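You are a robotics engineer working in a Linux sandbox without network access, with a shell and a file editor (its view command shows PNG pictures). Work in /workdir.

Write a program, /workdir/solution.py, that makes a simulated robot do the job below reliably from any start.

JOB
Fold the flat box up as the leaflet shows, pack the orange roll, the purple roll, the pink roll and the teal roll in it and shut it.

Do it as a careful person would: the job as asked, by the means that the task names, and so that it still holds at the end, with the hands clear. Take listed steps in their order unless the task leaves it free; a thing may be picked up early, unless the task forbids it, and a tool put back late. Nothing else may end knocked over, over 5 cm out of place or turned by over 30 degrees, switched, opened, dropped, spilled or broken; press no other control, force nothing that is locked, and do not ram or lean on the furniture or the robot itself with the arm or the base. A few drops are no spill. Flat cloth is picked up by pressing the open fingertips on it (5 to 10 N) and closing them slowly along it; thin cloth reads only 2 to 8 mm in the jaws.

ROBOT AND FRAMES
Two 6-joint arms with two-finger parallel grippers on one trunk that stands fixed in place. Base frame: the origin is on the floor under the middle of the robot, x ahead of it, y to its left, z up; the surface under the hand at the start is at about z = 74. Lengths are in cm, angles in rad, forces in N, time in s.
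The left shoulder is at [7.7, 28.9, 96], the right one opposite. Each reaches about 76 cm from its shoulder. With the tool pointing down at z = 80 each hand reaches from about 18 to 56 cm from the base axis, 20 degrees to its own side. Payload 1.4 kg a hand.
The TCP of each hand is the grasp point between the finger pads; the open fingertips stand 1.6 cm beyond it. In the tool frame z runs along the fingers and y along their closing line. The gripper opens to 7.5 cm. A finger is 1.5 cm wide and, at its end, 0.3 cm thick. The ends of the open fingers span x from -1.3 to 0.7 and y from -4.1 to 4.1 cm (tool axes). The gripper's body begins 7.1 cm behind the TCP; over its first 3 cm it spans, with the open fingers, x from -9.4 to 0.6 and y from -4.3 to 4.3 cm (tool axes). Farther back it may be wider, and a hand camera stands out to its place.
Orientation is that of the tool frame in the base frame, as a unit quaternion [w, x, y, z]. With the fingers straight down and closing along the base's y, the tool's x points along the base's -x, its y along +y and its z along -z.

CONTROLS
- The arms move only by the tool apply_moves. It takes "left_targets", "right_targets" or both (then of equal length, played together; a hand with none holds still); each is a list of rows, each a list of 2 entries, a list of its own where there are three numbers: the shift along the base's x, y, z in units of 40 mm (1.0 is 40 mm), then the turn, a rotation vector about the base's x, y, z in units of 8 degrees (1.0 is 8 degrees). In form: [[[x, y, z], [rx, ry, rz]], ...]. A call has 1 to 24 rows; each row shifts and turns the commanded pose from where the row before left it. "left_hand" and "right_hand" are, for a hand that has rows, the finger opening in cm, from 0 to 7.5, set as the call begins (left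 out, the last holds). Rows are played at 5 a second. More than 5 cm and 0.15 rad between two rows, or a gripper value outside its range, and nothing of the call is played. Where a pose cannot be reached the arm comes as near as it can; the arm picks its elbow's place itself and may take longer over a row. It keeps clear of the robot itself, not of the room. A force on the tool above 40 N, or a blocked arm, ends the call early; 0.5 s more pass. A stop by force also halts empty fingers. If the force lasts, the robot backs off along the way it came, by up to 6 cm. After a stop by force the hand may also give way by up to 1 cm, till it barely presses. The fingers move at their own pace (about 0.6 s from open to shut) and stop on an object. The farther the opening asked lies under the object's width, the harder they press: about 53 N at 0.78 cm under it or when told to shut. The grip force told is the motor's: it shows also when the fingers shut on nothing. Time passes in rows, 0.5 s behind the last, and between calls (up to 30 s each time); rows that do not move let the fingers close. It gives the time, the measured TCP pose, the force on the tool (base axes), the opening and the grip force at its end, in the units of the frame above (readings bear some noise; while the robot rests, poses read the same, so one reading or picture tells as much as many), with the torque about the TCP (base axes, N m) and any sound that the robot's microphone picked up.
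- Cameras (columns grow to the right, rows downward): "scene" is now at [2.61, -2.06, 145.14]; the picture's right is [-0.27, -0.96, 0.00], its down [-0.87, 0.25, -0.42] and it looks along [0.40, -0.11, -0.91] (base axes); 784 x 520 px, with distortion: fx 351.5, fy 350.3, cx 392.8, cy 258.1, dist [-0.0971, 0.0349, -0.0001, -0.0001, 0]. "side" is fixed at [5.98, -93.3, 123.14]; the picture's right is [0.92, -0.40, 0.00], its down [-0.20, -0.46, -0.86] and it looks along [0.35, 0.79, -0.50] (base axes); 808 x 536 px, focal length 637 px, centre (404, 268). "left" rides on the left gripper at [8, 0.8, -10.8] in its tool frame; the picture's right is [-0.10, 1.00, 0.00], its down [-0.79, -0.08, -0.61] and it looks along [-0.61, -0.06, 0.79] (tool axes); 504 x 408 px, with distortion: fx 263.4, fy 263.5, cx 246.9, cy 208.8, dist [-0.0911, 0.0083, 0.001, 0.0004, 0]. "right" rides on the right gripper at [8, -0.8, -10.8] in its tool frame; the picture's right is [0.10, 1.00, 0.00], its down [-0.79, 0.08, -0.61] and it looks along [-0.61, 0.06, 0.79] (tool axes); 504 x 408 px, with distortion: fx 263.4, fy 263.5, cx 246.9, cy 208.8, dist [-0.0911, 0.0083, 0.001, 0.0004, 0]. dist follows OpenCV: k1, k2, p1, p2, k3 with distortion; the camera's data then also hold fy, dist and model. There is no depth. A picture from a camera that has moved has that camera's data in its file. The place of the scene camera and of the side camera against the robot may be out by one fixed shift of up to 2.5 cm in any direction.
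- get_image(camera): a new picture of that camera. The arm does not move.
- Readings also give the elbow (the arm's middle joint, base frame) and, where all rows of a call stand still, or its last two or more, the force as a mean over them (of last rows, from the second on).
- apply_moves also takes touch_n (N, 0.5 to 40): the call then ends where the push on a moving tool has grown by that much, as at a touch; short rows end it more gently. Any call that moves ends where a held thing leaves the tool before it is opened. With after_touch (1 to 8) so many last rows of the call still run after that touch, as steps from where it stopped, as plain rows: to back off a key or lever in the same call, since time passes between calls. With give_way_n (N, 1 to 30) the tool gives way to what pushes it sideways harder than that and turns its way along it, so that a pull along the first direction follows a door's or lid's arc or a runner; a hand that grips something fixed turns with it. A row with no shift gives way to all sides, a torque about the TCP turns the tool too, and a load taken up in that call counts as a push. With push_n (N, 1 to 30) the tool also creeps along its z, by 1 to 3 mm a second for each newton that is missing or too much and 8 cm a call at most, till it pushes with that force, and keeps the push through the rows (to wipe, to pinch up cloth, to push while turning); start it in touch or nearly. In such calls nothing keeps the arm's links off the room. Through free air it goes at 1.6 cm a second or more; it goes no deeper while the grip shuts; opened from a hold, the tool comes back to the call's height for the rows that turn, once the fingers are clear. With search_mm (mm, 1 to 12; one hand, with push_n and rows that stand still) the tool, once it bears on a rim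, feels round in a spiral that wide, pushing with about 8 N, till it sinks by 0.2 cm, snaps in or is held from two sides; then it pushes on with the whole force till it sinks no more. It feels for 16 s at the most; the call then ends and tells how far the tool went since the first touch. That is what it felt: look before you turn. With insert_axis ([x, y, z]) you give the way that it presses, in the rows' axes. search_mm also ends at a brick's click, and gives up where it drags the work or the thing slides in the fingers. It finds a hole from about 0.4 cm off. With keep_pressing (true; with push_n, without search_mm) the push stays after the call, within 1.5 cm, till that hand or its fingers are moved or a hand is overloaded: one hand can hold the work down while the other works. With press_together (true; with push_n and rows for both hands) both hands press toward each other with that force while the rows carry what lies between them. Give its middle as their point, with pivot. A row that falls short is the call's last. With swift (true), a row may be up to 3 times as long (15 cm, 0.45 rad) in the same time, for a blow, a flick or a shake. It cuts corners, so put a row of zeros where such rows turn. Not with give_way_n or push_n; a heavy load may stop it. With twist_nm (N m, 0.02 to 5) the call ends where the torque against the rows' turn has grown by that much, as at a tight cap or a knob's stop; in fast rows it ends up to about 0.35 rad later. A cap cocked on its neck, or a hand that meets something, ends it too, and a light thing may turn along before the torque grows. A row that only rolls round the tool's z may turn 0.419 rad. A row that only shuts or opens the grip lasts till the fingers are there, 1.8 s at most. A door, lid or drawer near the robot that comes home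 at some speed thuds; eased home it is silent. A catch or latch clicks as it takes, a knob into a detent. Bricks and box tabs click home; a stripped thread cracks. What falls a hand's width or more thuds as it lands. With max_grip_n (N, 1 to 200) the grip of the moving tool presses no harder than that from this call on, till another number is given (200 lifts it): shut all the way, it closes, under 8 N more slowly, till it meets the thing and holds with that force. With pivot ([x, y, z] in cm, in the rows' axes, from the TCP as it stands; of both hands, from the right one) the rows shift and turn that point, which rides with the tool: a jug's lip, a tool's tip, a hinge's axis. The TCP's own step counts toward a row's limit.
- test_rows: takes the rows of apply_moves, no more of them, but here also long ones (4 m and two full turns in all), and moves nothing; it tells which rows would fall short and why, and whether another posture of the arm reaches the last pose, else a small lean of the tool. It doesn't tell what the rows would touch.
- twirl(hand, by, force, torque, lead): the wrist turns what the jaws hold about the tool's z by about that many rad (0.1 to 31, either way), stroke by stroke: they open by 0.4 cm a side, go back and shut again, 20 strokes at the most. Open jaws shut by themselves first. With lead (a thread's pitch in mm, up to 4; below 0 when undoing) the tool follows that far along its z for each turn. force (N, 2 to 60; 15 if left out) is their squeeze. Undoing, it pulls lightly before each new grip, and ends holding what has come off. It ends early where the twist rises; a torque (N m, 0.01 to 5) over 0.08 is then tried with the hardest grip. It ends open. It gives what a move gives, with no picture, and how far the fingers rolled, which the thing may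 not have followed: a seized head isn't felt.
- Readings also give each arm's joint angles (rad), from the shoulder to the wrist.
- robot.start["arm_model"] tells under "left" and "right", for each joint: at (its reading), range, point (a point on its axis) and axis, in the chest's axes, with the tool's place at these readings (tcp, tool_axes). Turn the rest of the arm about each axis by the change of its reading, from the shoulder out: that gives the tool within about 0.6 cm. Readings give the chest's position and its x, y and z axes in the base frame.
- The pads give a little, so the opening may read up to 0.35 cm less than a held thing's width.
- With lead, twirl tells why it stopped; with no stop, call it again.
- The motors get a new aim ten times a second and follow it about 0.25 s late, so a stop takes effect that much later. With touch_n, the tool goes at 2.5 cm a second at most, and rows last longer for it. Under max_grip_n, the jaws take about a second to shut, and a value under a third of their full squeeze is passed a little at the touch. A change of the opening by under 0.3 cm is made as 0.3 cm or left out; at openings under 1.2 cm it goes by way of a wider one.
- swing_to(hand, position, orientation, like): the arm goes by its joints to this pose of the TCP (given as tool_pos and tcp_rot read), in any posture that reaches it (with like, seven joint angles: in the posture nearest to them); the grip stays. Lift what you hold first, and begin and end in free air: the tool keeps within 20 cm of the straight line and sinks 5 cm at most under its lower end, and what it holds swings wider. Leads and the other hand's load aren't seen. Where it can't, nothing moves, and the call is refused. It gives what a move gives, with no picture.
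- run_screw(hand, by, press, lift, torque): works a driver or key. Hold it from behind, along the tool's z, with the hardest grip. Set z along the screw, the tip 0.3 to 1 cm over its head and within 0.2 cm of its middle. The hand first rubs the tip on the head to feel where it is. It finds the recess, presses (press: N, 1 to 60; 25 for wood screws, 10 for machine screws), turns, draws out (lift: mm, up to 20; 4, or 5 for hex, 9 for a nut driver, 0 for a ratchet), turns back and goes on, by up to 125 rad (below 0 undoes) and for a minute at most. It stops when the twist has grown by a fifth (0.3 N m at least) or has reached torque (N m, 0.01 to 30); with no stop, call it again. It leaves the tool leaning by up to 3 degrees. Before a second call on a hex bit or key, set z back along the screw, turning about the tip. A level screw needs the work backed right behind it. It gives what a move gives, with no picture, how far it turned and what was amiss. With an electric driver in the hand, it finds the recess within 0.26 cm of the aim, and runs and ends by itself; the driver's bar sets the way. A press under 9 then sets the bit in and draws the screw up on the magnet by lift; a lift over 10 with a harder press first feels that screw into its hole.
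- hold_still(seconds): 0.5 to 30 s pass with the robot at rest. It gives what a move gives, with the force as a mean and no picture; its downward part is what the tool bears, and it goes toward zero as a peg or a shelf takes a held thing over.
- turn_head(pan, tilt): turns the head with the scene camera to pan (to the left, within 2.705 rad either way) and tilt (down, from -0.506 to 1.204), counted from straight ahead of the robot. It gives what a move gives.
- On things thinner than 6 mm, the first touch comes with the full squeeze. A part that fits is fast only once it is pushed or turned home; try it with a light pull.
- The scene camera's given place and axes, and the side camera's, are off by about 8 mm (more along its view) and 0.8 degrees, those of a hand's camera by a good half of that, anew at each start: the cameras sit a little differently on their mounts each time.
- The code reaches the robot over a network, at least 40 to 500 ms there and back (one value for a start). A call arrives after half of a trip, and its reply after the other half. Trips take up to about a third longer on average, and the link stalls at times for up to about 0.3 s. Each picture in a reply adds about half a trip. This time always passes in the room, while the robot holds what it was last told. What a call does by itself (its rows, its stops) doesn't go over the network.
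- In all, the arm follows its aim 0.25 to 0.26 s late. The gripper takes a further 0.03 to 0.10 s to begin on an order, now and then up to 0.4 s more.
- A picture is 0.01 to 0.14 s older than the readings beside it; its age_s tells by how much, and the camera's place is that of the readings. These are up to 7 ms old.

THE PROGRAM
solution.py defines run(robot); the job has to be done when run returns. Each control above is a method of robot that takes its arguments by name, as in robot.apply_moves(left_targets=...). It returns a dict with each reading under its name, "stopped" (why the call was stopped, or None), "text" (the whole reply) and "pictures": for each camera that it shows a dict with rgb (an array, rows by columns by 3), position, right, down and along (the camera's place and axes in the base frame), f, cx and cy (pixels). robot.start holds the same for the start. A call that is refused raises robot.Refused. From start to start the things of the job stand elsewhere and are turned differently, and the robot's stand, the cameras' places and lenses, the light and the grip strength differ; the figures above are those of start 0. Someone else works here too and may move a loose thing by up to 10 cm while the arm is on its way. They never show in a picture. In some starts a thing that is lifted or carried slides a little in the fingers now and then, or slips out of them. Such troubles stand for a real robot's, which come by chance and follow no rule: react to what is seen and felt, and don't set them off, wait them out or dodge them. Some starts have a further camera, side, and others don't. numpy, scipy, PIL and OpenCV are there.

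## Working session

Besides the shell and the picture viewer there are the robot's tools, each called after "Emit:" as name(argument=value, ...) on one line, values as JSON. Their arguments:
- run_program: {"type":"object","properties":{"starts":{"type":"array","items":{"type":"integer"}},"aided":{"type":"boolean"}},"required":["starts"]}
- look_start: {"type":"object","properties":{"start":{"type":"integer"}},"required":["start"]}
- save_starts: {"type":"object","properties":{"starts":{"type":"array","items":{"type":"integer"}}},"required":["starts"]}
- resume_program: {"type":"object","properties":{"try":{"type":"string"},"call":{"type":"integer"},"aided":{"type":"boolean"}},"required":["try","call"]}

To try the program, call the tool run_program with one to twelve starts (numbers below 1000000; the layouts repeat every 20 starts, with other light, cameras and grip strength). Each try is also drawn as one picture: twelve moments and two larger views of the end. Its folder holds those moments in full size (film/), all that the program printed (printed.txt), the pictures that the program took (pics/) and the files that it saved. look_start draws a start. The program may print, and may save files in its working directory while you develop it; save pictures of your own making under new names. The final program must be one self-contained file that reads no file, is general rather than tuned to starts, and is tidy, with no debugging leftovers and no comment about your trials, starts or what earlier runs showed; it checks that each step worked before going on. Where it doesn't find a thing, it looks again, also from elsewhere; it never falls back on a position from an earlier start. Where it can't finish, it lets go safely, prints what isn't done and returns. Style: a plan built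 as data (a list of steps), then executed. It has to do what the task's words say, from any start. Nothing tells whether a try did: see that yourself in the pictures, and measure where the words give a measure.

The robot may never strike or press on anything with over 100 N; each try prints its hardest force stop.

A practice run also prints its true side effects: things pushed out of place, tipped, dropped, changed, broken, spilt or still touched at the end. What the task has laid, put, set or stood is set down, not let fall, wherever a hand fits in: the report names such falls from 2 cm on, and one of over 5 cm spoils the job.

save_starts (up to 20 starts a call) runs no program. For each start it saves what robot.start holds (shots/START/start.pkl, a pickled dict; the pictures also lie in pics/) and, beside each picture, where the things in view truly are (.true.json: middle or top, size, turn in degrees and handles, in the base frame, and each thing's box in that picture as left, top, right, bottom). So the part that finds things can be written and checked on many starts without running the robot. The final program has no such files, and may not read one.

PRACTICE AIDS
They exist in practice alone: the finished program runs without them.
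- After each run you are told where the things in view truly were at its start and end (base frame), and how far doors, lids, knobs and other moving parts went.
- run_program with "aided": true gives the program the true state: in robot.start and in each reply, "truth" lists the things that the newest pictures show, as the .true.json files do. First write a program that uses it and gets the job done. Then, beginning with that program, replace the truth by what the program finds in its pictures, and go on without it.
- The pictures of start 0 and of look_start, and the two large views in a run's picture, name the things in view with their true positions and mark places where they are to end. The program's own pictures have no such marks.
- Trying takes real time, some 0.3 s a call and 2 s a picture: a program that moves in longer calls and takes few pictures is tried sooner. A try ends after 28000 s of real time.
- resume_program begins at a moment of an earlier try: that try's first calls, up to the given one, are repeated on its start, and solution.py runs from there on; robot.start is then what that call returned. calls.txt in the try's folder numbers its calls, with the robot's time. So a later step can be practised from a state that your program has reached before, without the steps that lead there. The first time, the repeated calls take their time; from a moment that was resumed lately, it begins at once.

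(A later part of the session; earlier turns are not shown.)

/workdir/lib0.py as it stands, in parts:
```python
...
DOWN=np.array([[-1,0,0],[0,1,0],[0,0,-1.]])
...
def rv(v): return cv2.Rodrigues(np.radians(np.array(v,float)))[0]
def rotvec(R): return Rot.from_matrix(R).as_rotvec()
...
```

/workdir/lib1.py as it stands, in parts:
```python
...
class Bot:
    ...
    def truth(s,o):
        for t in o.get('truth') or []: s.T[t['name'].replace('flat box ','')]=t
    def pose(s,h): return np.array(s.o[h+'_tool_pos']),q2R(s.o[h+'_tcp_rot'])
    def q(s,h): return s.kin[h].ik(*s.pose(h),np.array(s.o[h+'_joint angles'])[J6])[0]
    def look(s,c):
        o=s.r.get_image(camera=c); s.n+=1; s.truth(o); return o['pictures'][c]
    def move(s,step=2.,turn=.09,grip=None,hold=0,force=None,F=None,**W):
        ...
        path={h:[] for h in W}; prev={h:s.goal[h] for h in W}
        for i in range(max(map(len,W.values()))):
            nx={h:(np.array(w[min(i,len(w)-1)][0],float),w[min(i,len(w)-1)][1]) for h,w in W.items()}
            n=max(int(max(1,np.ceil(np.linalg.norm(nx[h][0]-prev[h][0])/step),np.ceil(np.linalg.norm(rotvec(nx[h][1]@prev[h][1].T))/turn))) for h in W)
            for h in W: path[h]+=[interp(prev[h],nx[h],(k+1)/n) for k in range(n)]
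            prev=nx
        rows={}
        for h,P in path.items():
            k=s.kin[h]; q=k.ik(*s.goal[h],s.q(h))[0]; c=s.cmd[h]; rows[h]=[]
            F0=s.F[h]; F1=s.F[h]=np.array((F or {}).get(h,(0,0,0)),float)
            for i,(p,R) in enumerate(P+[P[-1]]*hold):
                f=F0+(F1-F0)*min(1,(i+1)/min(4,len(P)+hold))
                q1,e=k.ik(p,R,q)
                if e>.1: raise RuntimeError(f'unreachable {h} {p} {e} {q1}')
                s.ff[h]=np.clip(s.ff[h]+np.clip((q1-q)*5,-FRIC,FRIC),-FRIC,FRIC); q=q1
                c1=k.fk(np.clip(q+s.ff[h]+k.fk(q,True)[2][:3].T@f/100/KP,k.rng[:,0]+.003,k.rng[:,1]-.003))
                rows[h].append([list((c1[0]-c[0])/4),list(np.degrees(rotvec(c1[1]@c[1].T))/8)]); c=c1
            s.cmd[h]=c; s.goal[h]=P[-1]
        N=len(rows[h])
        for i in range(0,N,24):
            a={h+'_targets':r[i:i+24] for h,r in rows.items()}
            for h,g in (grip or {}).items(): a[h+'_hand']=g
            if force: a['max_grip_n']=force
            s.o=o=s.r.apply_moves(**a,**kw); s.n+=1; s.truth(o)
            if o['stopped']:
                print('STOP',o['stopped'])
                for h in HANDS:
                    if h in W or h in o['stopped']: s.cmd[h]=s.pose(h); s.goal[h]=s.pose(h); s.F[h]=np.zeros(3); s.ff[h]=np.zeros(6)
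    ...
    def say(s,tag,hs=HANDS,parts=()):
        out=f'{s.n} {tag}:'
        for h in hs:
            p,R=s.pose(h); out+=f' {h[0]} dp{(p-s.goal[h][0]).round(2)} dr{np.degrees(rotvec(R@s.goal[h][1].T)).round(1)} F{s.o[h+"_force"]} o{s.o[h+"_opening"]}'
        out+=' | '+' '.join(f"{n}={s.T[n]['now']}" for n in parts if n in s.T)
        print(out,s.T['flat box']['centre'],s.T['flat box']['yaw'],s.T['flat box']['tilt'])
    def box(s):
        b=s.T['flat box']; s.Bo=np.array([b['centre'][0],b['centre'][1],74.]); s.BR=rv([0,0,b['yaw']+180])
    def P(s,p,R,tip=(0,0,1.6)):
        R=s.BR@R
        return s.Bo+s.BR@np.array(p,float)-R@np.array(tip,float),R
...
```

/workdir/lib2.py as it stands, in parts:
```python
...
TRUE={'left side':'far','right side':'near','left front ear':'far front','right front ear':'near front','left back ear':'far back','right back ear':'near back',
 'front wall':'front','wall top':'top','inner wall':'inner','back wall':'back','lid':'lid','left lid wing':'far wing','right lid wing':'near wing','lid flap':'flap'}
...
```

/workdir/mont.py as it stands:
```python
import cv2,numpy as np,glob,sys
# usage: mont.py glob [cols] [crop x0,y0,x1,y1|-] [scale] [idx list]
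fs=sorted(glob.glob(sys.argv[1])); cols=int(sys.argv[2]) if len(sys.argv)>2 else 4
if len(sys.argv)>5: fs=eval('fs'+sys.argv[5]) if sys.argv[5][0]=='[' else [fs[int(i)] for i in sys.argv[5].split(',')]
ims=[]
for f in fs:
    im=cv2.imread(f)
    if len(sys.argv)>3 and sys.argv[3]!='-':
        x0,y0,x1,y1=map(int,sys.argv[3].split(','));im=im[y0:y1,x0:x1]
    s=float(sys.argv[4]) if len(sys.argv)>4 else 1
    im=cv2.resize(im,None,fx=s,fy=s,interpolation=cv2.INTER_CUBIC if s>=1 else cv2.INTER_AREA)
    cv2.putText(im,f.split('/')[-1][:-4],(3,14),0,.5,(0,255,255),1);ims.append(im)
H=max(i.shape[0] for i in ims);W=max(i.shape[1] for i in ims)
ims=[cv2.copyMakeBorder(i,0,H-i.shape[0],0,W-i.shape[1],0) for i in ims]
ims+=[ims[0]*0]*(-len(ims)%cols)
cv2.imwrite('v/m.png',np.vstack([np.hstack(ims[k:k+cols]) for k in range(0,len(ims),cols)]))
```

View /workdir/v/m.png

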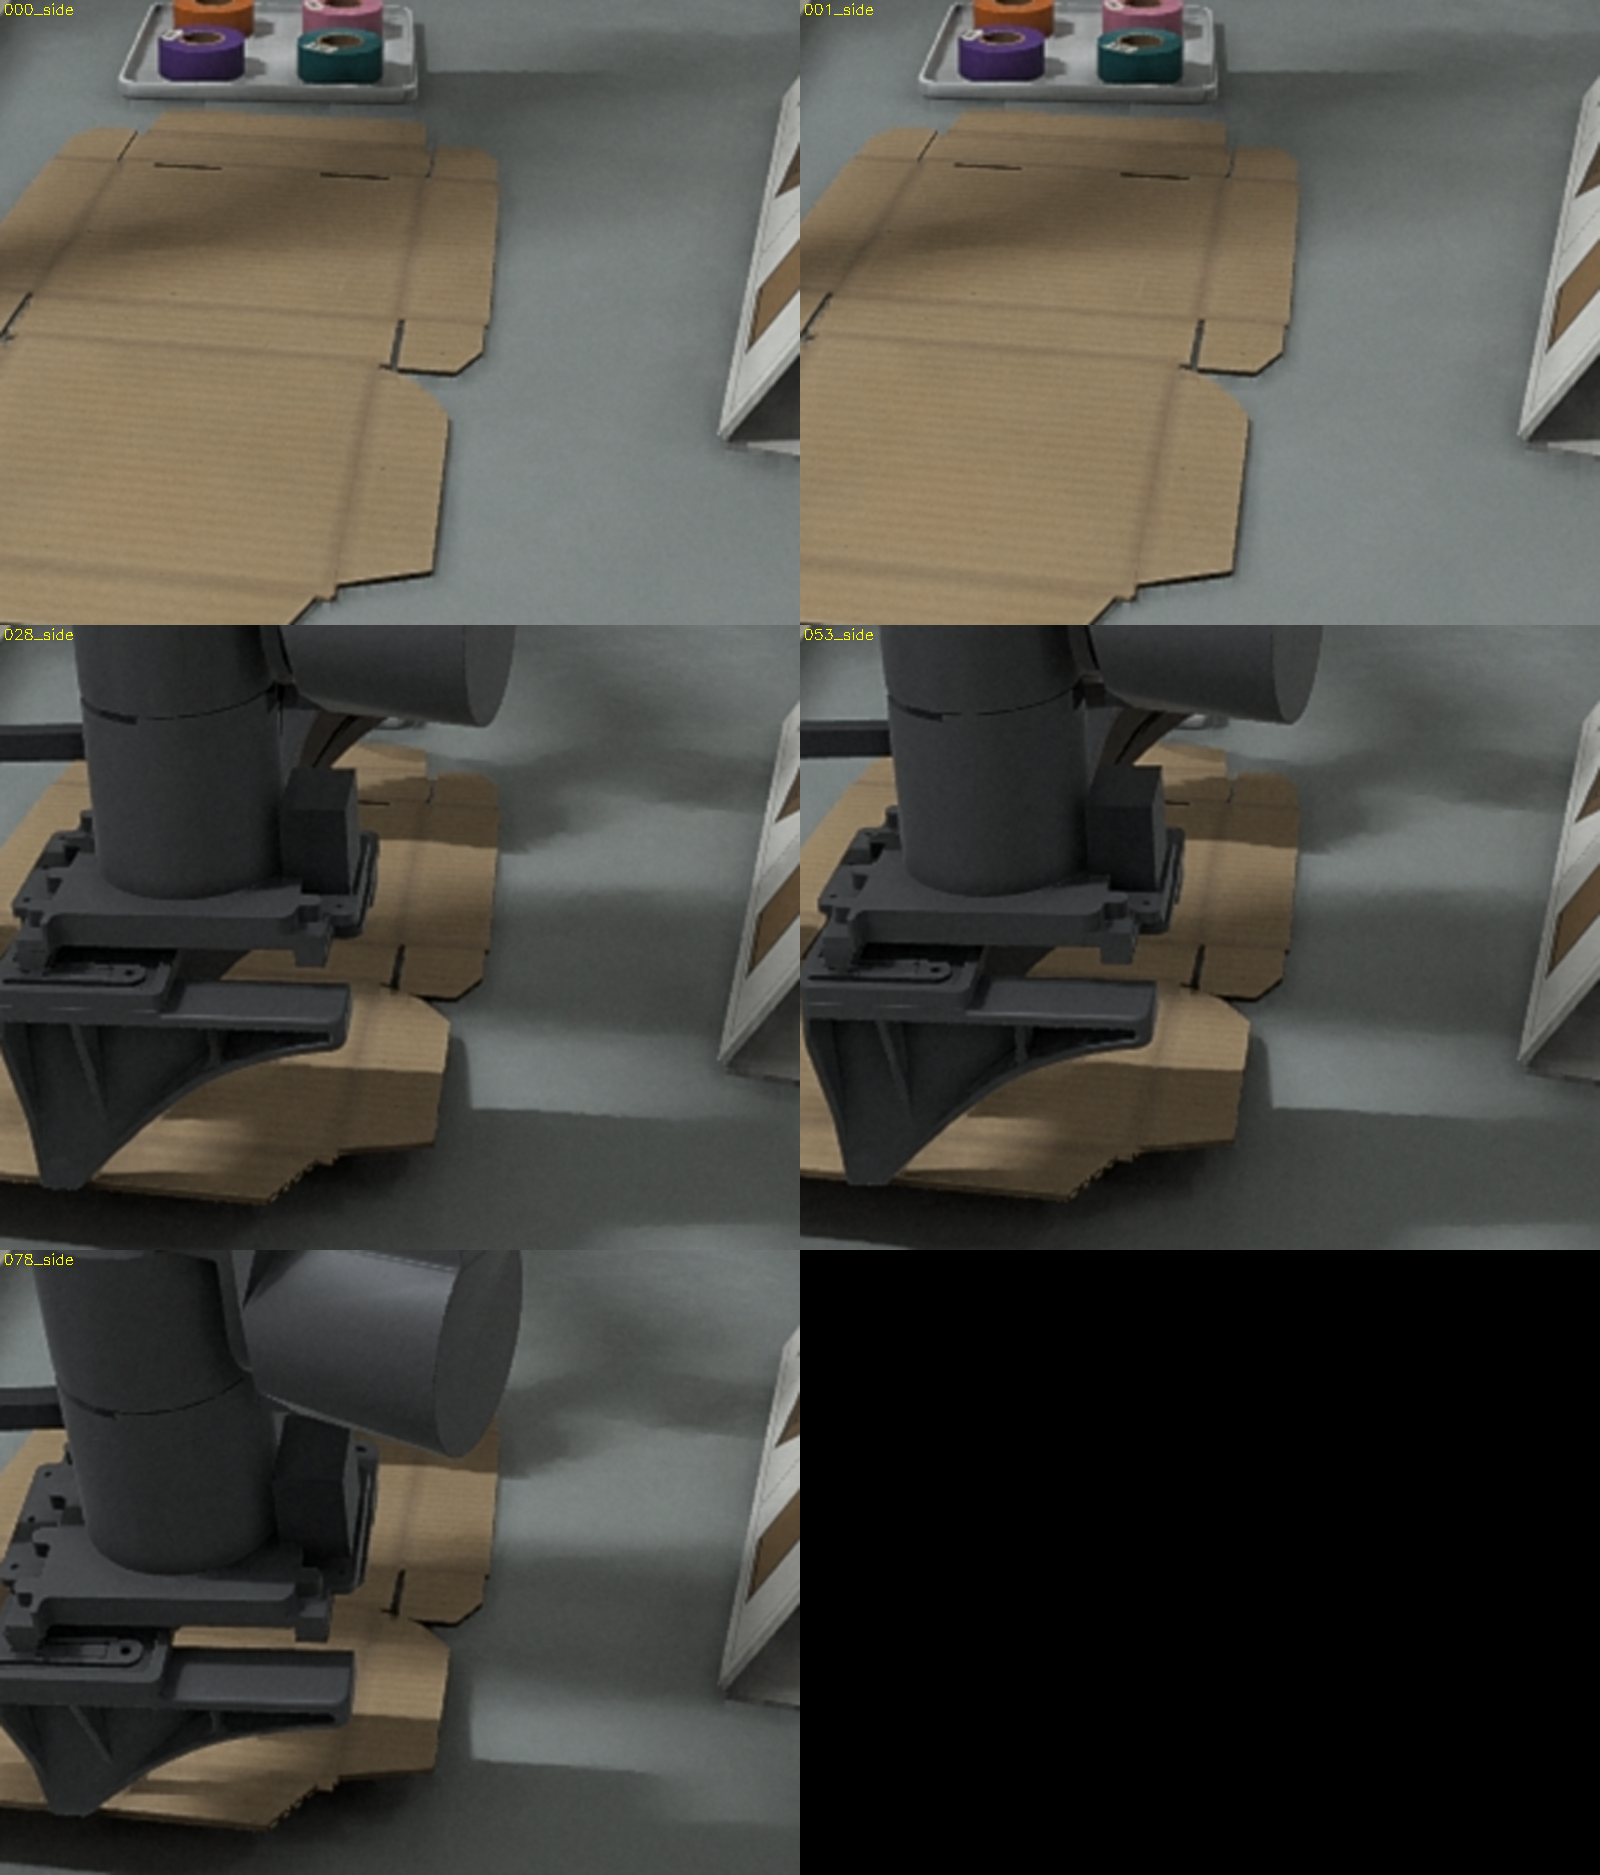

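```bash
cd /workdir
python3 - <<'E'
s=open('/workdir/lib1.py').read()
s=s.replace("""        for t in o.get('truth') or []: s.T[t['name'].replace('flat box ','')]=t
""","""        s.fresh=set()
        for t in o.get('truth') or []:
            n=t['name'].replace('flat box ',''); n=TRUE.get(n,n); s.T[n]=t; s.fresh.add(n)
""")
s=s.replace("""f"{n}={s.T[n]['now']}" for n""","""f"{n}={s.T[n]['now']}{'' if n in s.fresh else '*'}" for n""")
s=s.replace("""out+=f' {h[0]} dp{(p-s.goal[h][0]).round(2)} dr{np.degrees(rotvec(R@s.goal[h][1].T)).round(1)} F{s.o[h+"_force"]} o{s.o[h+"_opening"]}'""","""out+=f' {h[0]} dp{(p-s.goal[h][0]).round(1)} F{np.round(s.o[h+"_force"],1)}'""")
open('/workdir/lib1.py','w').write(s)
E
cat > e5.py <<'E'
def run(robot):
    b=Bot(robot); b.look('side'); b.box(); P=b.P
    RL=rv([0,0,-40])@rv([0,-30,0])@DOWN
    R_=['right']; W=lambda v:b.BR@np.array(v,float)
    names=['far','near','back','lid','front']
    op=4; tip=(0,op/2,1.6); RR=rv([0,-8,0])@rv([0,0,90])@DOWN
    b.move(left=P((10.5,8,10),RL),right=P((-13,-6,10),RR,tip),grip=dict(left=0,right=op),force=20)
    b.move(left=P((10.5,3,1),RL)); b.move(left=P((10.5,3,.3),RL),F=dict(left=(0,0,-15)),hold=4)
    for top in (12,25):
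        b.box(); f=4
        b.move(right=P((-13.3,-5,1.5),RR,tip))
        b.move(right=P((-13.3,-5,0.2),RR,tip),step=.3,F=dict(right=(0,0,-2)),hold=2); b.say('down',R_)
        b.move(right=P((-11.8,-5,0.0),RR,tip),step=.25,F=dict(right=W((f,0,-1))),hold=3); b.look('side'); b.say('push',R_,parts=names)
        for a in np.r_[1:5,6:top+1:2]:
            c,s_=np.cos(np.radians(a)),np.sin(np.radians(a))
            b.move(right=P((8.15-20*c,-5,20*s_),RR,tip),step=.13,F=dict(right=W((f*c,0,-f*s_)))); b.say(f'lift {a}',R_,parts=names)
        b.look('side')
        b.move(right=P((8.15-20*c-3,-5,20*s_),RR,tip),step=.5); b.say('off',R_,parts=names)
        b.move(left=P((10.5,3,3),RL)); b.look('side'); b.say('free',R_,parts=names)
        robot.hold_still(seconds=5); b.look('side'); b.say('later',R_,parts=names)
        b.move(left=P((10.5,3,.3),RL),step=.4); b.move(left=P((10.5,3,.3),RL),F=dict(left=(0,0,-15)),hold=4)
E
cat lib0.py lib2.py lib1.py e5.py > solution.py
```

```text
(no output)
```

Emit:
run_program(starts=[18], aided=true)

```text
start 18: the program crashed; ended at 29 s after 19 calls; force stops 0; side effects: roll box left side is still touched; picture: runs/014_start18/film.png
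truly, at the start (base frame, cm): flat box middle [39.5, -10.4, 74.1], turned 173.0 degrees; orange roll middle [35.6, 22.7, 75.5], turned -141.0 degrees; flat box inside top [39.4, -10.5, 74.3], turned 173.0 degrees; purple roll middle [35.4, 14.1, 75.5], turned -106.0 degrees; pink roll middle [44.2, 22.6, 75.5], turned -71.0 degrees; teal roll middle [44.0, 14.0, 75.5], turned -36.0 degrees; flat box right side middle [29.4, -9.2, 74.1], turned to 0.0 degrees (shut 90.0, open 0.0); flat box right front ear middle [30.7, 1.5, 74.1], turned to 0.0 degrees (shut 90.0, open 0.0); label roll tray middle [39.8, 18.4, 74.6], turned -91.0 degrees; flat box right back ear middle [28.2, -19.7, 74.1], turned to 0.0 degrees (shut 90.0, open 0.0); flat box front wall middle [40.7, 0.2, 74.1], turned to -0.0 degrees (shut 90.0, open 0.0); flat box wall top middle [40.9, 2.5, 74.1], turned to 0.0 degrees (shut 90.0, open 0.0); flat box back wall middle [38.2, -20.9, 74.1], turned to -0.0 degrees (shut 90.0, open 0.0); flat box inner wall middle [41.2, 4.7, 74.1], turned to 0.0 degrees (shut 90.0, open 0.0); flat box right lid wing middle [27.9, -30.2, 74.1], turned to 0.0 degrees (shut 90.0, open 0.0); flat box left side middle [49.5, -11.5, 74.1], turned to 0.0 degrees (shut 90.0, open 0.0)
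truly, at the end (base frame, cm): flat box middle [39.5, -10.4, 74.2], turned 173.0 degrees; orange roll middle [35.6, 22.7, 75.5], turned -141.0 degrees; flat box inside top [39.5, -10.6, 74.3], turned 173.0 degrees; purple roll middle [35.4, 14.1, 75.5], turned -106.0 degrees; pink roll middle [44.2, 22.6, 75.5], turned -71.0 degrees; teal roll middle [44.0, 14.0, 75.5], turned -36.0 degrees; flat box left side middle [49.5, -11.6, 74.1], turned to -0.0 degrees (shut 90.0, open 0.0); flat box left front ear middle [50.7, -0.9, 74.2], turned to 0.1 degrees (shut 90.0, open 0.0); flat box right side middle [29.4, -9.2, 74.2], turned to -0.0 degrees (shut 90.0, open 0.0); flat box right back ear middle [28.2, -19.7, 74.2], turned to 0.0 degrees (shut 90.0, open 0.0); flat box front wall middle [40.7, 0.2, 74.2], turned to 0.0 degrees (shut 90.0, open 0.0); flat box wall top middle [41.0, 2.4, 74.2], turned to -0.0 degrees (shut 90.0, open 0.0); flat box left back ear middle [48.3, -22.0, 74.2], turned to 0.1 degrees (shut 90.0, open 0.0); flat box inner wall middle [41.2, 4.7, 74.2], turned to -0.0 degrees (shut 90.0, open 0.0); flat box back wall middle [38.3, -20.9, 74.2], turned to -0.0 degrees (shut 90.0, open 0.0); flat box right front ear middle [30.7, 1.4, 74.2], turned to 0.0 degrees (shut 90.0, open 0.0)
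truly, parts that move: flat box right side turns from 90 (shut) to 0 (open) degrees: 0 at the start, 0 to 0 on the way, -0 at the end; flat box right front ear turns from 90 (shut) to 0 (open) degrees: 0 at the start, 0 to 0 on the way, 0 at the end; flat box right back ear turns from 90 (shut) to 0 (open) degrees: 0 at the start, 0 to 0 on the way, 0 at the end; flat box front wall turns from 90 (shut) to 0 (open) degrees: -0 at the start, -0 to -0 on the way, 0 at the end; flat box wall top turns from 90 (shut) to 0 (open) degrees: 0 at the start, 0 to 0 on the way, -0 at the end; flat box back wall turns from 90 (shut) to 0 (open) degrees: -0 at the start, -0 to -0 on the way, -0 at the end; flat box inner wall turns from 90 (shut) to 0 (open) degrees: 0 at the start, 0 to 0 on the way, -0 at the end; flat box right lid wing turns from 90 (shut) to 0 (open) degrees: 0 at the start, 0 to 0 on the way, 0 at the end
6 down: r dp[-0.5 -0.4 -0.2] F[0.3 0.8 5.5] |  [39.5, -10.4, 74.2] 173.0 0
8 push: r dp[1.7 0.4 0.4] F[-2.1 -0.6  0.5] | far=-0.0 near=-0.0 back=-0.0 front=0.0 [39.5, -10.4, 74.2] 173.0 0
9 lift 1: r dp[2.1 0.8 0.5] F[ 0.7  0.2 -2.6] | far=-0.0 near=-0.0 back=-0.0 front=0.0 [39.5, -10.4, 74.2] 173.0 0
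10 lift 2: r dp[2.1 0.8 0.4] F[ 0.2 -0.7 -1.4] | far=-0.0 near=-0.0 back=-0.0 front=0.0 [39.5, -10.4, 74.2] 173.0 0
11 lift 3: r dp[2.  0.7 0.3] F[ 0.1 -0.1 -2.3] | far=-0.0 near=-0.0 back=-0.0 front=0.0 [39.5, -10.4, 74.2] 173.0 0
12 lift 4: r dp[2.  0.6 0.3] F[-0.3 -0.4 -2. ] | far=-0.0 near=-0.0 back=-0.0 front=0.0 [39.5, -10.4, 74.2] 173.0 0
13 lift 6: r dp[2.  0.6 0.3] F[-0.8  0.2 -2.2] | far=-0.0 near=-0.0 back=-0.0 front=0.0 [39.5, -10.4, 74.2] 173.0 0
14 lift 8: r dp[1.9 0.6 0.3] F[-0.9  0.6 -3. ] | far=-0.0 near=-0.0 back=-0.0 front=0.0 [39.5, -10.4, 74.2] 173.0 0
15 lift 10: r dp[1.8 0.6 0.2] F[ 0.2 -0.4 -4. ] | far=-0.0 near=-0.0 back=-0.0 front=0.0 [39.5, -10.4, 74.2] 173.0 0
16 lift 12: r dp[1.8 0.5 0.3] F[-0.2  0.6 -1.8] | far=-0.0 near=-0.0 back=-0.0 front=0.0 [39.5, -10.4, 74.2] 173.0 0
18 off: r dp[ 0.5 -0.  -0.1] F[ 1.4  1.3 -0.1] | far=-0.0 near=-0.0 back=-0.0 front=0.0 [39.5, -10.4, 74.2] 173.0 0
Traceback (most recent call last):
  File "solution.py", line 174, in run
    b.move(left=P((10.5,3,3),RL)); b.look('side'); b.say('free',R_,parts=names)
    ~~~~~~^^^^^^^^^^^^^^^^^^^^^^^
  File "solution.py", line 137, in move
    s.o=o=s.r.apply_moves(**a,**kw); s.n+=1; s.truth(o)
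          ~~~~~~~~~~~~~~~^^^^^^^^^^
Refused: row 1 steps farther than a row can; nothing moved
```

```bash
cd /workdir; cut -c1-150 runs/014*/printed.txt | head -24;  python3 mont.py 'runs/014*/pics/*side.png' 3 200,150,620,500 1.3 [2:]
```

```text
6 down: r dp[-0.5 -0.4 -0.2] F[0.3 0.8 5.5] |  [39.5, -10.4, 74.2] 173.0 0
8 push: r dp[1.7 0.4 0.4] F[-2.1 -0.6  0.5] | far=-0.0 near=-0.0 back=-0.0 front=0.0 [39.5, -10.4, 74.2] 173.0 0
9 lift 1: r dp[2.1 0.8 0.5] F[ 0.7  0.2 -2.6] | far=-0.0 near=-0.0 back=-0.0 front=0.0 [39.5, -10.4, 74.2] 173.0 0
10 lift 2: r dp[2.1 0.8 0.4] F[ 0.2 -0.7 -1.4] | far=-0.0 near=-0.0 back=-0.0 front=0.0 [39.5, -10.4, 74.2] 173.0 0
11 lift 3: r dp[2.  0.7 0.3] F[ 0.1 -0.1 -2.3] | far=-0.0 near=-0.0 back=-0.0 front=0.0 [39.5, -10.4, 74.2] 173.0 0
12 lift 4: r dp[2.  0.6 0.3] F[-0.3 -0.4 -2. ] | far=-0.0 near=-0.0 back=-0.0 front=0.0 [39.5, -10.4, 74.2] 173.0 0
13 lift 6: r dp[2.  0.6 0.3] F[-0.8  0.2 -2.2] | far=-0.0 near=-0.0 back=-0.0 front=0.0 [39.5, -10.4, 74.2] 173.0 0
14 lift 8: r dp[1.9 0.6 0.3] F[-0.9  0.6 -3. ] | far=-0.0 near=-0.0 back=-0.0 front=0.0 [39.5, -10.4, 74.2] 173.0 0
15 lift 10: r dp[1.8 0.6 0.2] F[ 0.2 -0.4 -4. ] | far=-0.0 near=-0.0 back=-0.0 front=0.0 [39.5, -10.4, 74.2] 173.0 0
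16 lift 12: r dp[1.8 0.5 0.3] F[-0.2  0.6 -1.8] | far=-0.0 near=-0.0 back=-0.0 front=0.0 [39.5, -10.4, 74.2] 173.0 0
18 off: r dp[ 0.5 -0.  -0.1] F[ 1.4  1.3 -0.1] | far=-0.0 near=-0.0 back=-0.0 front=0.0 [39.5, -10.4, 74.2] 173.0 0
Traceback (most recent call last):
  File "solution.py", line 174, in run
    b.move(left=P((10.5,3,3),RL)); b.look('side'); b.say('free',R_,parts=names)
    ~~~~~~^^^^^^^^^^^^^^^^^^^^^^^
  File "solution.py", line 137, in move
    s.o=o=s.r.apply_moves(**a,**kw); s.n+=1; s.truth(o)
          ~~~~~~~~~~~~~~~^^^^^^^^^^
```

View /workdir/v/m.png

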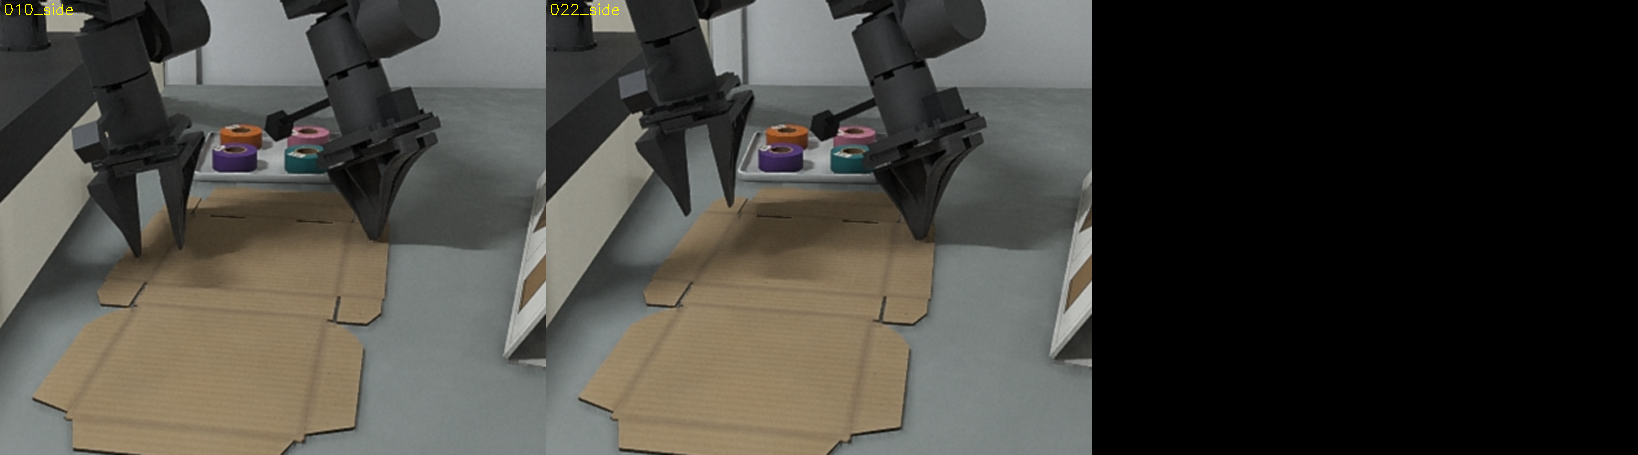

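```bash
cd /workdir; python3 - <<'E'
s=open('/workdir/lib1.py').read()
old=s[s.index("                rows[h].append("):s.index("            s.cmd[h]=c; s.goal")]
s=s.replace(old,"                rows[h].append(c1); c=c1\n")
s=s.replace("c=s.cmd[h]; rows[h]=[]","c=s.cmd[h]; rows[h]=[c]")
s=s.replace("        N=len(rows[h])\n","""        C=rows; rows={h:[] for h in C}
        for i in range(1,len(C[h])):
            m=int(max(max(np.linalg.norm(c[i][0]-c[i-1][0])/4.5,np.linalg.norm(rotvec(c[i][1]@c[i-1][1].T))/.14) for c in C.values()))+1
            for h,c in C.items(): rows[h]+=[[list((c[i][0]-c[i-1][0])/4/m),list(np.degrees(rotvec(c[i][1]@c[i-1][1].T))/8/m)]]*m
        N=len(rows[h])
""")
open('/workdir/lib1.py','w').write(s)
s=open('/workdir/e5.py').read()
s=s.replace("""        b.move(right=P((-11.8,-5,0.0),RR,tip),step=.25,F=dict(right=W((f,0,-1))),hold=3);""","""        for x in (-12.8,-12.3,-11.8): b.move(right=P((x,-5,0.0),RR,tip),step=.15,F=dict(right=W((1.5,0,-4)))); b.say('slide',R_)
        b.move(right=P((-11.8,-5,0.0),RR,tip),step=.25,F=dict(right=W((f,0,-3))),hold=3);""")
open('/workdir/e5.py','w').write(s)
E
cat lib0.py lib2.py lib1.py e5.py > solution.py
```

```text
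(no output)
```

Emit:
run_program(starts=[18], aided=true)

```text
start 18: the program ran to its end; ended at 88 s after 56 calls; force stops 0; side effects: roll box left side is still touched; picture: runs/015_start18/film.png
truly, at the start (base frame, cm): flat box middle [39.5, -10.4, 74.1], turned 173.0 degrees; orange roll middle [35.6, 22.7, 75.5], turned -141.0 degrees; flat box inside top [39.4, -10.5, 74.3], turned 173.0 degrees; purple roll middle [35.4, 14.1, 75.5], turned -106.0 degrees; pink roll middle [44.2, 22.6, 75.5], turned -71.0 degrees; teal roll middle [44.0, 14.0, 75.5], turned -36.0 degrees; flat box right side middle [29.4, -9.2, 74.1], turned to 0.0 degrees (shut 90.0, open 0.0); flat box right front ear middle [30.7, 1.5, 74.1], turned to 0.0 degrees (shut 90.0, open 0.0); label roll tray middle [39.8, 18.4, 74.6], turned -91.0 degrees; flat box right back ear middle [28.2, -19.7, 74.1], turned to 0.0 degrees (shut 90.0, open 0.0); flat box front wall middle [40.7, 0.2, 74.1], turned to -0.0 degrees (shut 90.0, open 0.0); flat box wall top middle [40.9, 2.5, 74.1], turned to 0.0 degrees (shut 90.0, open 0.0); flat box back wall middle [38.2, -20.9, 74.1], turned to -0.0 degrees (shut 90.0, open 0.0); flat box inner wall middle [41.2, 4.7, 74.1], turned to 0.0 degrees (shut 90.0, open 0.0); flat box right lid wing middle [27.9, -30.2, 74.1], turned to 0.0 degrees (shut 90.0, open 0.0); flat box left side middle [49.5, -11.5, 74.1], turned to 0.0 degrees (shut 90.0, open 0.0)
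truly, at the end (base frame, cm): flat box middle [39.6, -10.4, 74.2], turned 174.0 degrees; orange roll middle [35.6, 22.7, 75.5], turned -141.0 degrees; flat box inside top [39.5, -10.6, 74.3], turned 174.0 degrees; purple roll middle [35.4, 14.1, 75.5], turned -106.0 degrees; pink roll middle [44.2, 22.6, 75.5], turned -71.0 degrees; teal roll middle [44.0, 14.0, 75.5], turned -36.0 degrees; flat box left side middle [49.6, -11.6, 74.1], turned to -0.0 degrees (shut 90.0, open 0.0); flat box left front ear middle [50.8, -0.9, 74.2], turned to 0.3 degrees (shut 90.0, open 0.0); flat box right side middle [29.5, -9.3, 74.2], turned to 0.8 degrees (shut 90.0, open 0.0); flat box right back ear middle [28.4, -19.8, 74.2], turned to -0.0 degrees (shut 90.0, open 0.0); flat box front wall middle [40.7, 0.1, 74.2], turned to 0.8 degrees (shut 90.0, open 0.0); flat box wall top middle [41.0, 2.4, 74.2], turned to -0.0 degrees (shut 90.0, open 0.0); flat box left back ear middle [48.4, -22.0, 74.2], turned to 0.1 degrees (shut 90.0, open 0.0); flat box inner wall middle [41.2, 4.6, 74.2], turned to -0.0 degrees (shut 90.0, open 0.0); flat box back wall middle [38.4, -21.0, 74.2], turned to -0.0 degrees (shut 90.0, open 0.0); flat box right front ear middle [30.7, 1.3, 74.2], turned to -0.1 degrees (shut 90.0, open 0.0)
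truly, parts that move: flat box right side turns from 90 (shut) to 0 (open) degrees: 0 at the start, 0 to 1.6 on the way, 0.8 at the end; flat box right front ear turns from 90 (shut) to 0 (open) degrees: 0 at the start, -0.1 to 0 on the way, -0.1 at the end; flat box right back ear turns from 90 (shut) to 0 (open) degrees: 0 at the start, 0 to 0 on the way, -0 at the end; flat box front wall turns from 90 (shut) to 0 (open) degrees: -0 at the start, -0 to 1.4 on the way, 0.8 at the end; flat box wall top turns from 90 (shut) to 0 (open) degrees: 0 at the start, 0 to 0 on the way, -0 at the end; flat box back wall turns from 90 (shut) to 0 (open) degrees: -0 at the start, -0 to 2.8 on the way, -0 at the end; flat box inner wall turns from 90 (shut) to 0 (open) degrees: 0 at the start, 0 to 0 on the way, -0 at the end; flat box right lid wing turns from 90 (shut) to 0 (open) degrees: 0 at the start, 0 to 0 on the way, -0 at the end
 0.3  0.1 -0.2] F[ 2.1  1.8 -1.4] | far=0.0 near=1.2 back=-0.0 front=0.8 [39.5, -10.4, 74.2] 174.0 0
28 down: r dp[-0.6 -0.6 -0.3] F[-1.2  0.7  6.1] |  [39.5, -10.4, 74.2] 174.0 0
29 slide: r dp[-0.9 -0.4 -0.1] F[-6.6 -1.6  8.3] |  [39.5, -10.4, 74.2] 174.0 0
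30 slide: r dp[-1.4 -0.4 -0.1] F[-5.5 -0.9  8.1] |  [39.5, -10.4, 74.2] 174.0 0
31 slide: r dp[-1.9 -0.4 -0.2] F[-6.4  0.2  9.8] |  [39.5, -10.4, 74.2] 174.0 0
33 push: r dp[-1.8 -0.3 -0.2] F[-8.2  0.1  7.3] | far=-0.0 near=1.2 back=-0.0 front=0.8 [39.5, -10.4, 74.2] 174.0 0
34 lift 1: r dp[1.3 0.7 0.4] F[-1.4  0.4 -1.6] | far=-0.0 near=0.8 back=-0.0 front=0.8 [39.5, -10.4, 74.2] 174.0 0
35 lift 2: r dp[1.6 0.8 0.4] F[ 0.   0.  -1.1] | far=-0.0 near=0.8 back=-0.0 front=0.8 [39.5, -10.4, 74.2] 174.0 0
36 lift 3: r dp[1.8 0.9 0.3] F[-0.6  0.6 -3.8] | far=-0.0 near=0.8 back=-0.0 front=0.8 [39.5, -10.4, 74.2] 174.0 0
37 lift 4: r dp[1.9 0.9 0.3] F[ 0.   0.4 -0.8] | far=-0.0 near=0.8 back=-0.0 front=0.8 [39.5, -10.4, 74.2] 174.0 0
38 lift 6: r dp[1.8 0.9 0.2] F[-0.6  0.1 -1.4] | far=-0.0 near=0.8 back=-0.0 front=0.8 [39.5, -10.4, 74.2] 174.0 0
39 lift 8: r dp[1.8 0.8 0.3] F[ 0.3 -0.9 -2.3] | far=-0.0 near=0.8 back=-0.0 front=0.8 [39.5, -10.4, 74.2] 174.0 0
40 lift 10: r dp[1.8 0.8 0.2] F[ 0.   0.6 -2.4] | far=-0.0 near=0.8 back=-0.0 front=0.8 [39.5, -10.4, 74.2] 174.0 0
41 lift 12: r dp[1.7 0.7 0.2] F[-0.8  0.1 -1.6] | far=-0.0 near=0.8 back=-0.0 front=0.8 [39.5, -10.4, 74.2] 174.0 0
42 lift 14: r dp[1.8 0.6 0.2] F[-1.   0.4 -1.2] | far=-0.0 near=0.8 back=-0.0 front=0.8 [39.5, -10.4, 74.2] 174.0 0
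43 lift 16: r dp[1.8 0.6 0.2] F[ 0.2  0.4 -1.8] | far=-0.0 near=0.8 back=-0.0 front=0.8 [39.5, -10.4, 74.2] 174.0 0
44 lift 18: r dp[1.7 0.6 0.2] F[ 0.4  0.5 -1.6] | far=-0.0 near=0.8 back=-0.0 front=0.8 [39.5, -10.4, 74.2] 174.0 0
45 lift 20: r dp[1.6 0.5 0.2] F[ 0.1  0.1 -2.6] | far=-0.0 near=0.8 back=-0.0 front=0.8 [39.5, -10.4, 74.2] 174.0 0
46 lift 22: r dp[1.5 0.5 0. ] F[-1.   0.5 -2.1] | far=-0.0 near=0.8 back=-0.0 front=0.8 [39.5, -10.4, 74.2] 174.0 0
47 lift 24: r dp[1.6 0.4 0.1] F[-0.2  0.1 -1.8] | far=-0.0 near=0.8 back=-0.0 front=0.8 [39.5, -10.4, 74.2] 174.0 0
49 off: r dp[ 0.5  0.1 -0. ] F[ 2.1  1.6 -1.7] | far=-0.0 near=0.8 back=-0.0 front=0.8 [39.5, -10.4, 74.2] 174.0 0
51 free: r dp[ 0.5  0.1 -0. ] F[ 2.   2.3 -0.9] | far=0.0 near=0.8 back=-0.0 front=0.8 [39.4, -10.4, 74.2] 174.0 0
52 later: r dp[ 0.5  0.1 -0. ] F[ 2.   2.3 -0.9] | far=0.0 near=0.8 back=-0.0 front=0.8 [39.4, -10.4, 74.2] 174.0 0
```

```bash
cd /workdir; cut -c1-150 runs/015*/printed.txt | head -19;  python3 mont.py 'runs/015*/pics/*side.png' 3 200,150,620,500 1.3 [2:5]
```

```text
6 down: r dp[-0.4 -0.4 -0.2] F[0.4 0.6 5.9] |  [39.5, -10.4, 74.2] 173.0 0
7 slide: r dp[-0.8 -0.3 -0.1] F[-7.  -1.2  7.6] |  [39.5, -10.4, 74.2] 173.0 0
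8 slide: r dp[-1.2 -0.3 -0.1] F[-5.9 -0.2  6.8] |  [39.5, -10.4, 74.2] 173.0 0
9 slide: r dp[-1.7 -0.2 -0.1] F[-6.6 -0.2  8.3] |  [39.5, -10.4, 74.2] 173.0 0
11 push: r dp[ 0.1 -0.1 -0. ] F[-4.9 -1.4  1.6] | far=-0.0 near=-0.0 back=-0.0 front=0.0 [39.5, -10.4, 74.2] 173.0 0
12 lift 1: r dp[ 0.2 -0.1 -0.2] F[-2.5 -1.1 -2.4] | far=0.7 near=-0.0 back=0.2 front=0.0 [39.5, -10.4, 74.3] 173.0 1
13 lift 2: r dp[ 0.2 -0.1 -0.2] F[-2.6 -0.9 -2.4] | far=1.4 near=-0.0 back=0.5 front=0.1 [39.5, -10.4, 74.4] 173.0 1
14 lift 3: r dp[ 0.2 -0.1 -0.3] F[-2.4 -0.6 -3.2] | far=2.3 near=-0.0 back=0.8 front=0.3 [39.5, -10.4, 74.5] 173.0 2
15 lift 4: r dp[ 0.2 -0.1 -0.3] F[-4.  -0.6 -2.8] | far=3.3 near=0.1 back=1.1 front=0.5 [39.5, -10.4, 74.6] 173.0 3
16 lift 6: r dp[ 0.2 -0.1 -0.3] F[-3.  -0.8 -3.3] | far=5.1 near=0.5 back=1.6 front=0.7 [39.5, -10.4, 74.9] 173.0 5
17 lift 8: r dp[ 0.2 -0.1 -0.3] F[-2.7 -0.1 -2.9] | far=6.9 near=0.9 back=2.2 front=1.0 [39.6, -10.4, 75.1] 173.0 7
18 lift 10: r dp[ 0.2 -0.1 -0.3] F[-2.   0.2 -2.4] | far=8.7 near=1.3 back=2.6 front=1.0 [39.6, -10.4, 75.4] 173.0 9
19 lift 12: r dp[ 0.2 -0.1 -0.3] F[-1.7  0.  -4.1] | far=6.4 near=1.6 back=2.8 front=1.4 [39.6, -10.4, 75.1] 173.0 6
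21 off: r dp[ 0.3  0.  -0.3] F[ 2.8  1.8 -2. ] | far=-0.0 near=1.2 back=-0.0 front=0.8 [39.5, -10.4, 74.2] 173.0 0
23 free: r dp[ 0.3  0.1 -0.2] F[ 2.1  1.8 -1.4] | far=0.0 near=1.2 back=-0.0 front=0.8 [39.5, -10.4, 74.2] 174.0 0
24 later: r dp[ 0.3  0.1 -0.2] F[ 2.1  1.8 -1.4] | far=0.0 near=1.2 back=-0.0 front=0.8 [39.5, -10.4, 74.2] 174.0 0
28 down: r dp[-0.6 -0.6 -0.3] F[-1.2  0.7  6.1] |  [39.5, -10.4, 74.2] 174.0 0
29 slide: r dp[-0.9 -0.4 -0.1] F[-6.6 -1.6  8.3] |  [39.5, -10.4, 74.2] 174.0 0
30 slide: r dp[-1.4 -0.4 -0.1] F[-5.5 -0.9  8.1] |  [39.5, -10.4, 74.2] 174.0 0
```

View /workdir/v/m.png

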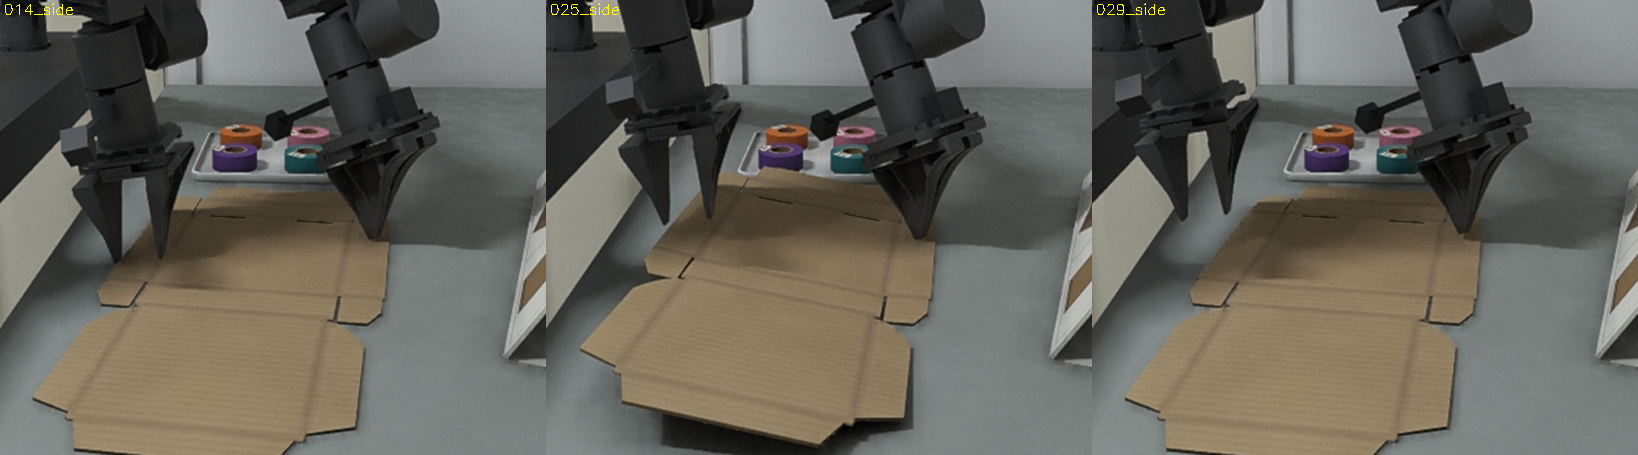

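```bash
cd /workdir
cat > e6.py <<'E'
def run(robot):
    b=Bot(robot); b.look('side'); b.box(); P=b.P
    RL=rv([0,0,-40])@rv([0,-30,0])@DOWN
    R_=['right']; W=lambda v:b.BR@np.array(v,float)
    names=['far','near','back','lid','far wing','front']
    op=4; tip=(0,op/2,1.6); RR=rv([0,-8,0])@rv([0,0,90])@DOWN
    b.move(left=P((10.5,8,10),RL),right=P((-13,-6,10),RR,tip),grip=dict(left=0,right=op),force=20)
    b.move(left=P((10.5,0,1),RL)); b.move(left=P((10.5,0,.3),RL),F=dict(left=(0,0,-20)),hold=4)
    for top in (22,36):
        b.box(); f=8
        b.move(right=P((-12.3,-3,1.5),RR,tip))
        b.move(right=P((-12.3,-3,0.2),RR,tip),step=.3,F=dict(right=(0,0,-2)),hold=2); b.say('down',R_)
        b.move(right=P((-11.8,-3,0.0),RR,tip),step=.25,F=dict(right=W((f,0,-4))),hold=4); b.say('push',R_,parts=names)
        b.move(right=P((-11.8,-3,0.0),RR,tip),step=.25,F=dict(right=W((f,0,-1))),hold=4); b.say('push',R_,parts=names)
        for a in np.r_[1,3,6:top+1:3]:
            c,s_=np.cos(np.radians(a)),np.sin(np.radians(a))
            b.move(right=P((8.15-20*c,-3,20*s_),RR,tip),step=.15,hold=3,F=dict(right=W((f*c,0,-f*s_)))); b.say(f'lift {a}',R_,parts=names)
            if a>3 and b.T['far']['now']<a/3: break
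        b.look('side')
        b.move(right=P((8.15-20*c-3,-3,20*s_),RR,tip),step=3); b.say(f'off {b.o["time_s"]}',R_,parts=names)
        for i in range(3): o=robot.hold_still(seconds=.5); b.truth(o); b.say(f'{o["time_s"]}',[],parts=names)
        b.move(left=P((10.5,0,3),RL)); b.look('side'); b.say('free',R_,parts=names)
        if b.T['far']['now']>8: break
        b.move(left=P((10.5,0,.3),RL),step=.4); b.move(left=P((10.5,0,.3),RL),F=dict(left=(0,0,-20)),hold=4)
E
cat lib0.py lib2.py lib1.py e6.py > solution.py
```

```text
(no output)
```

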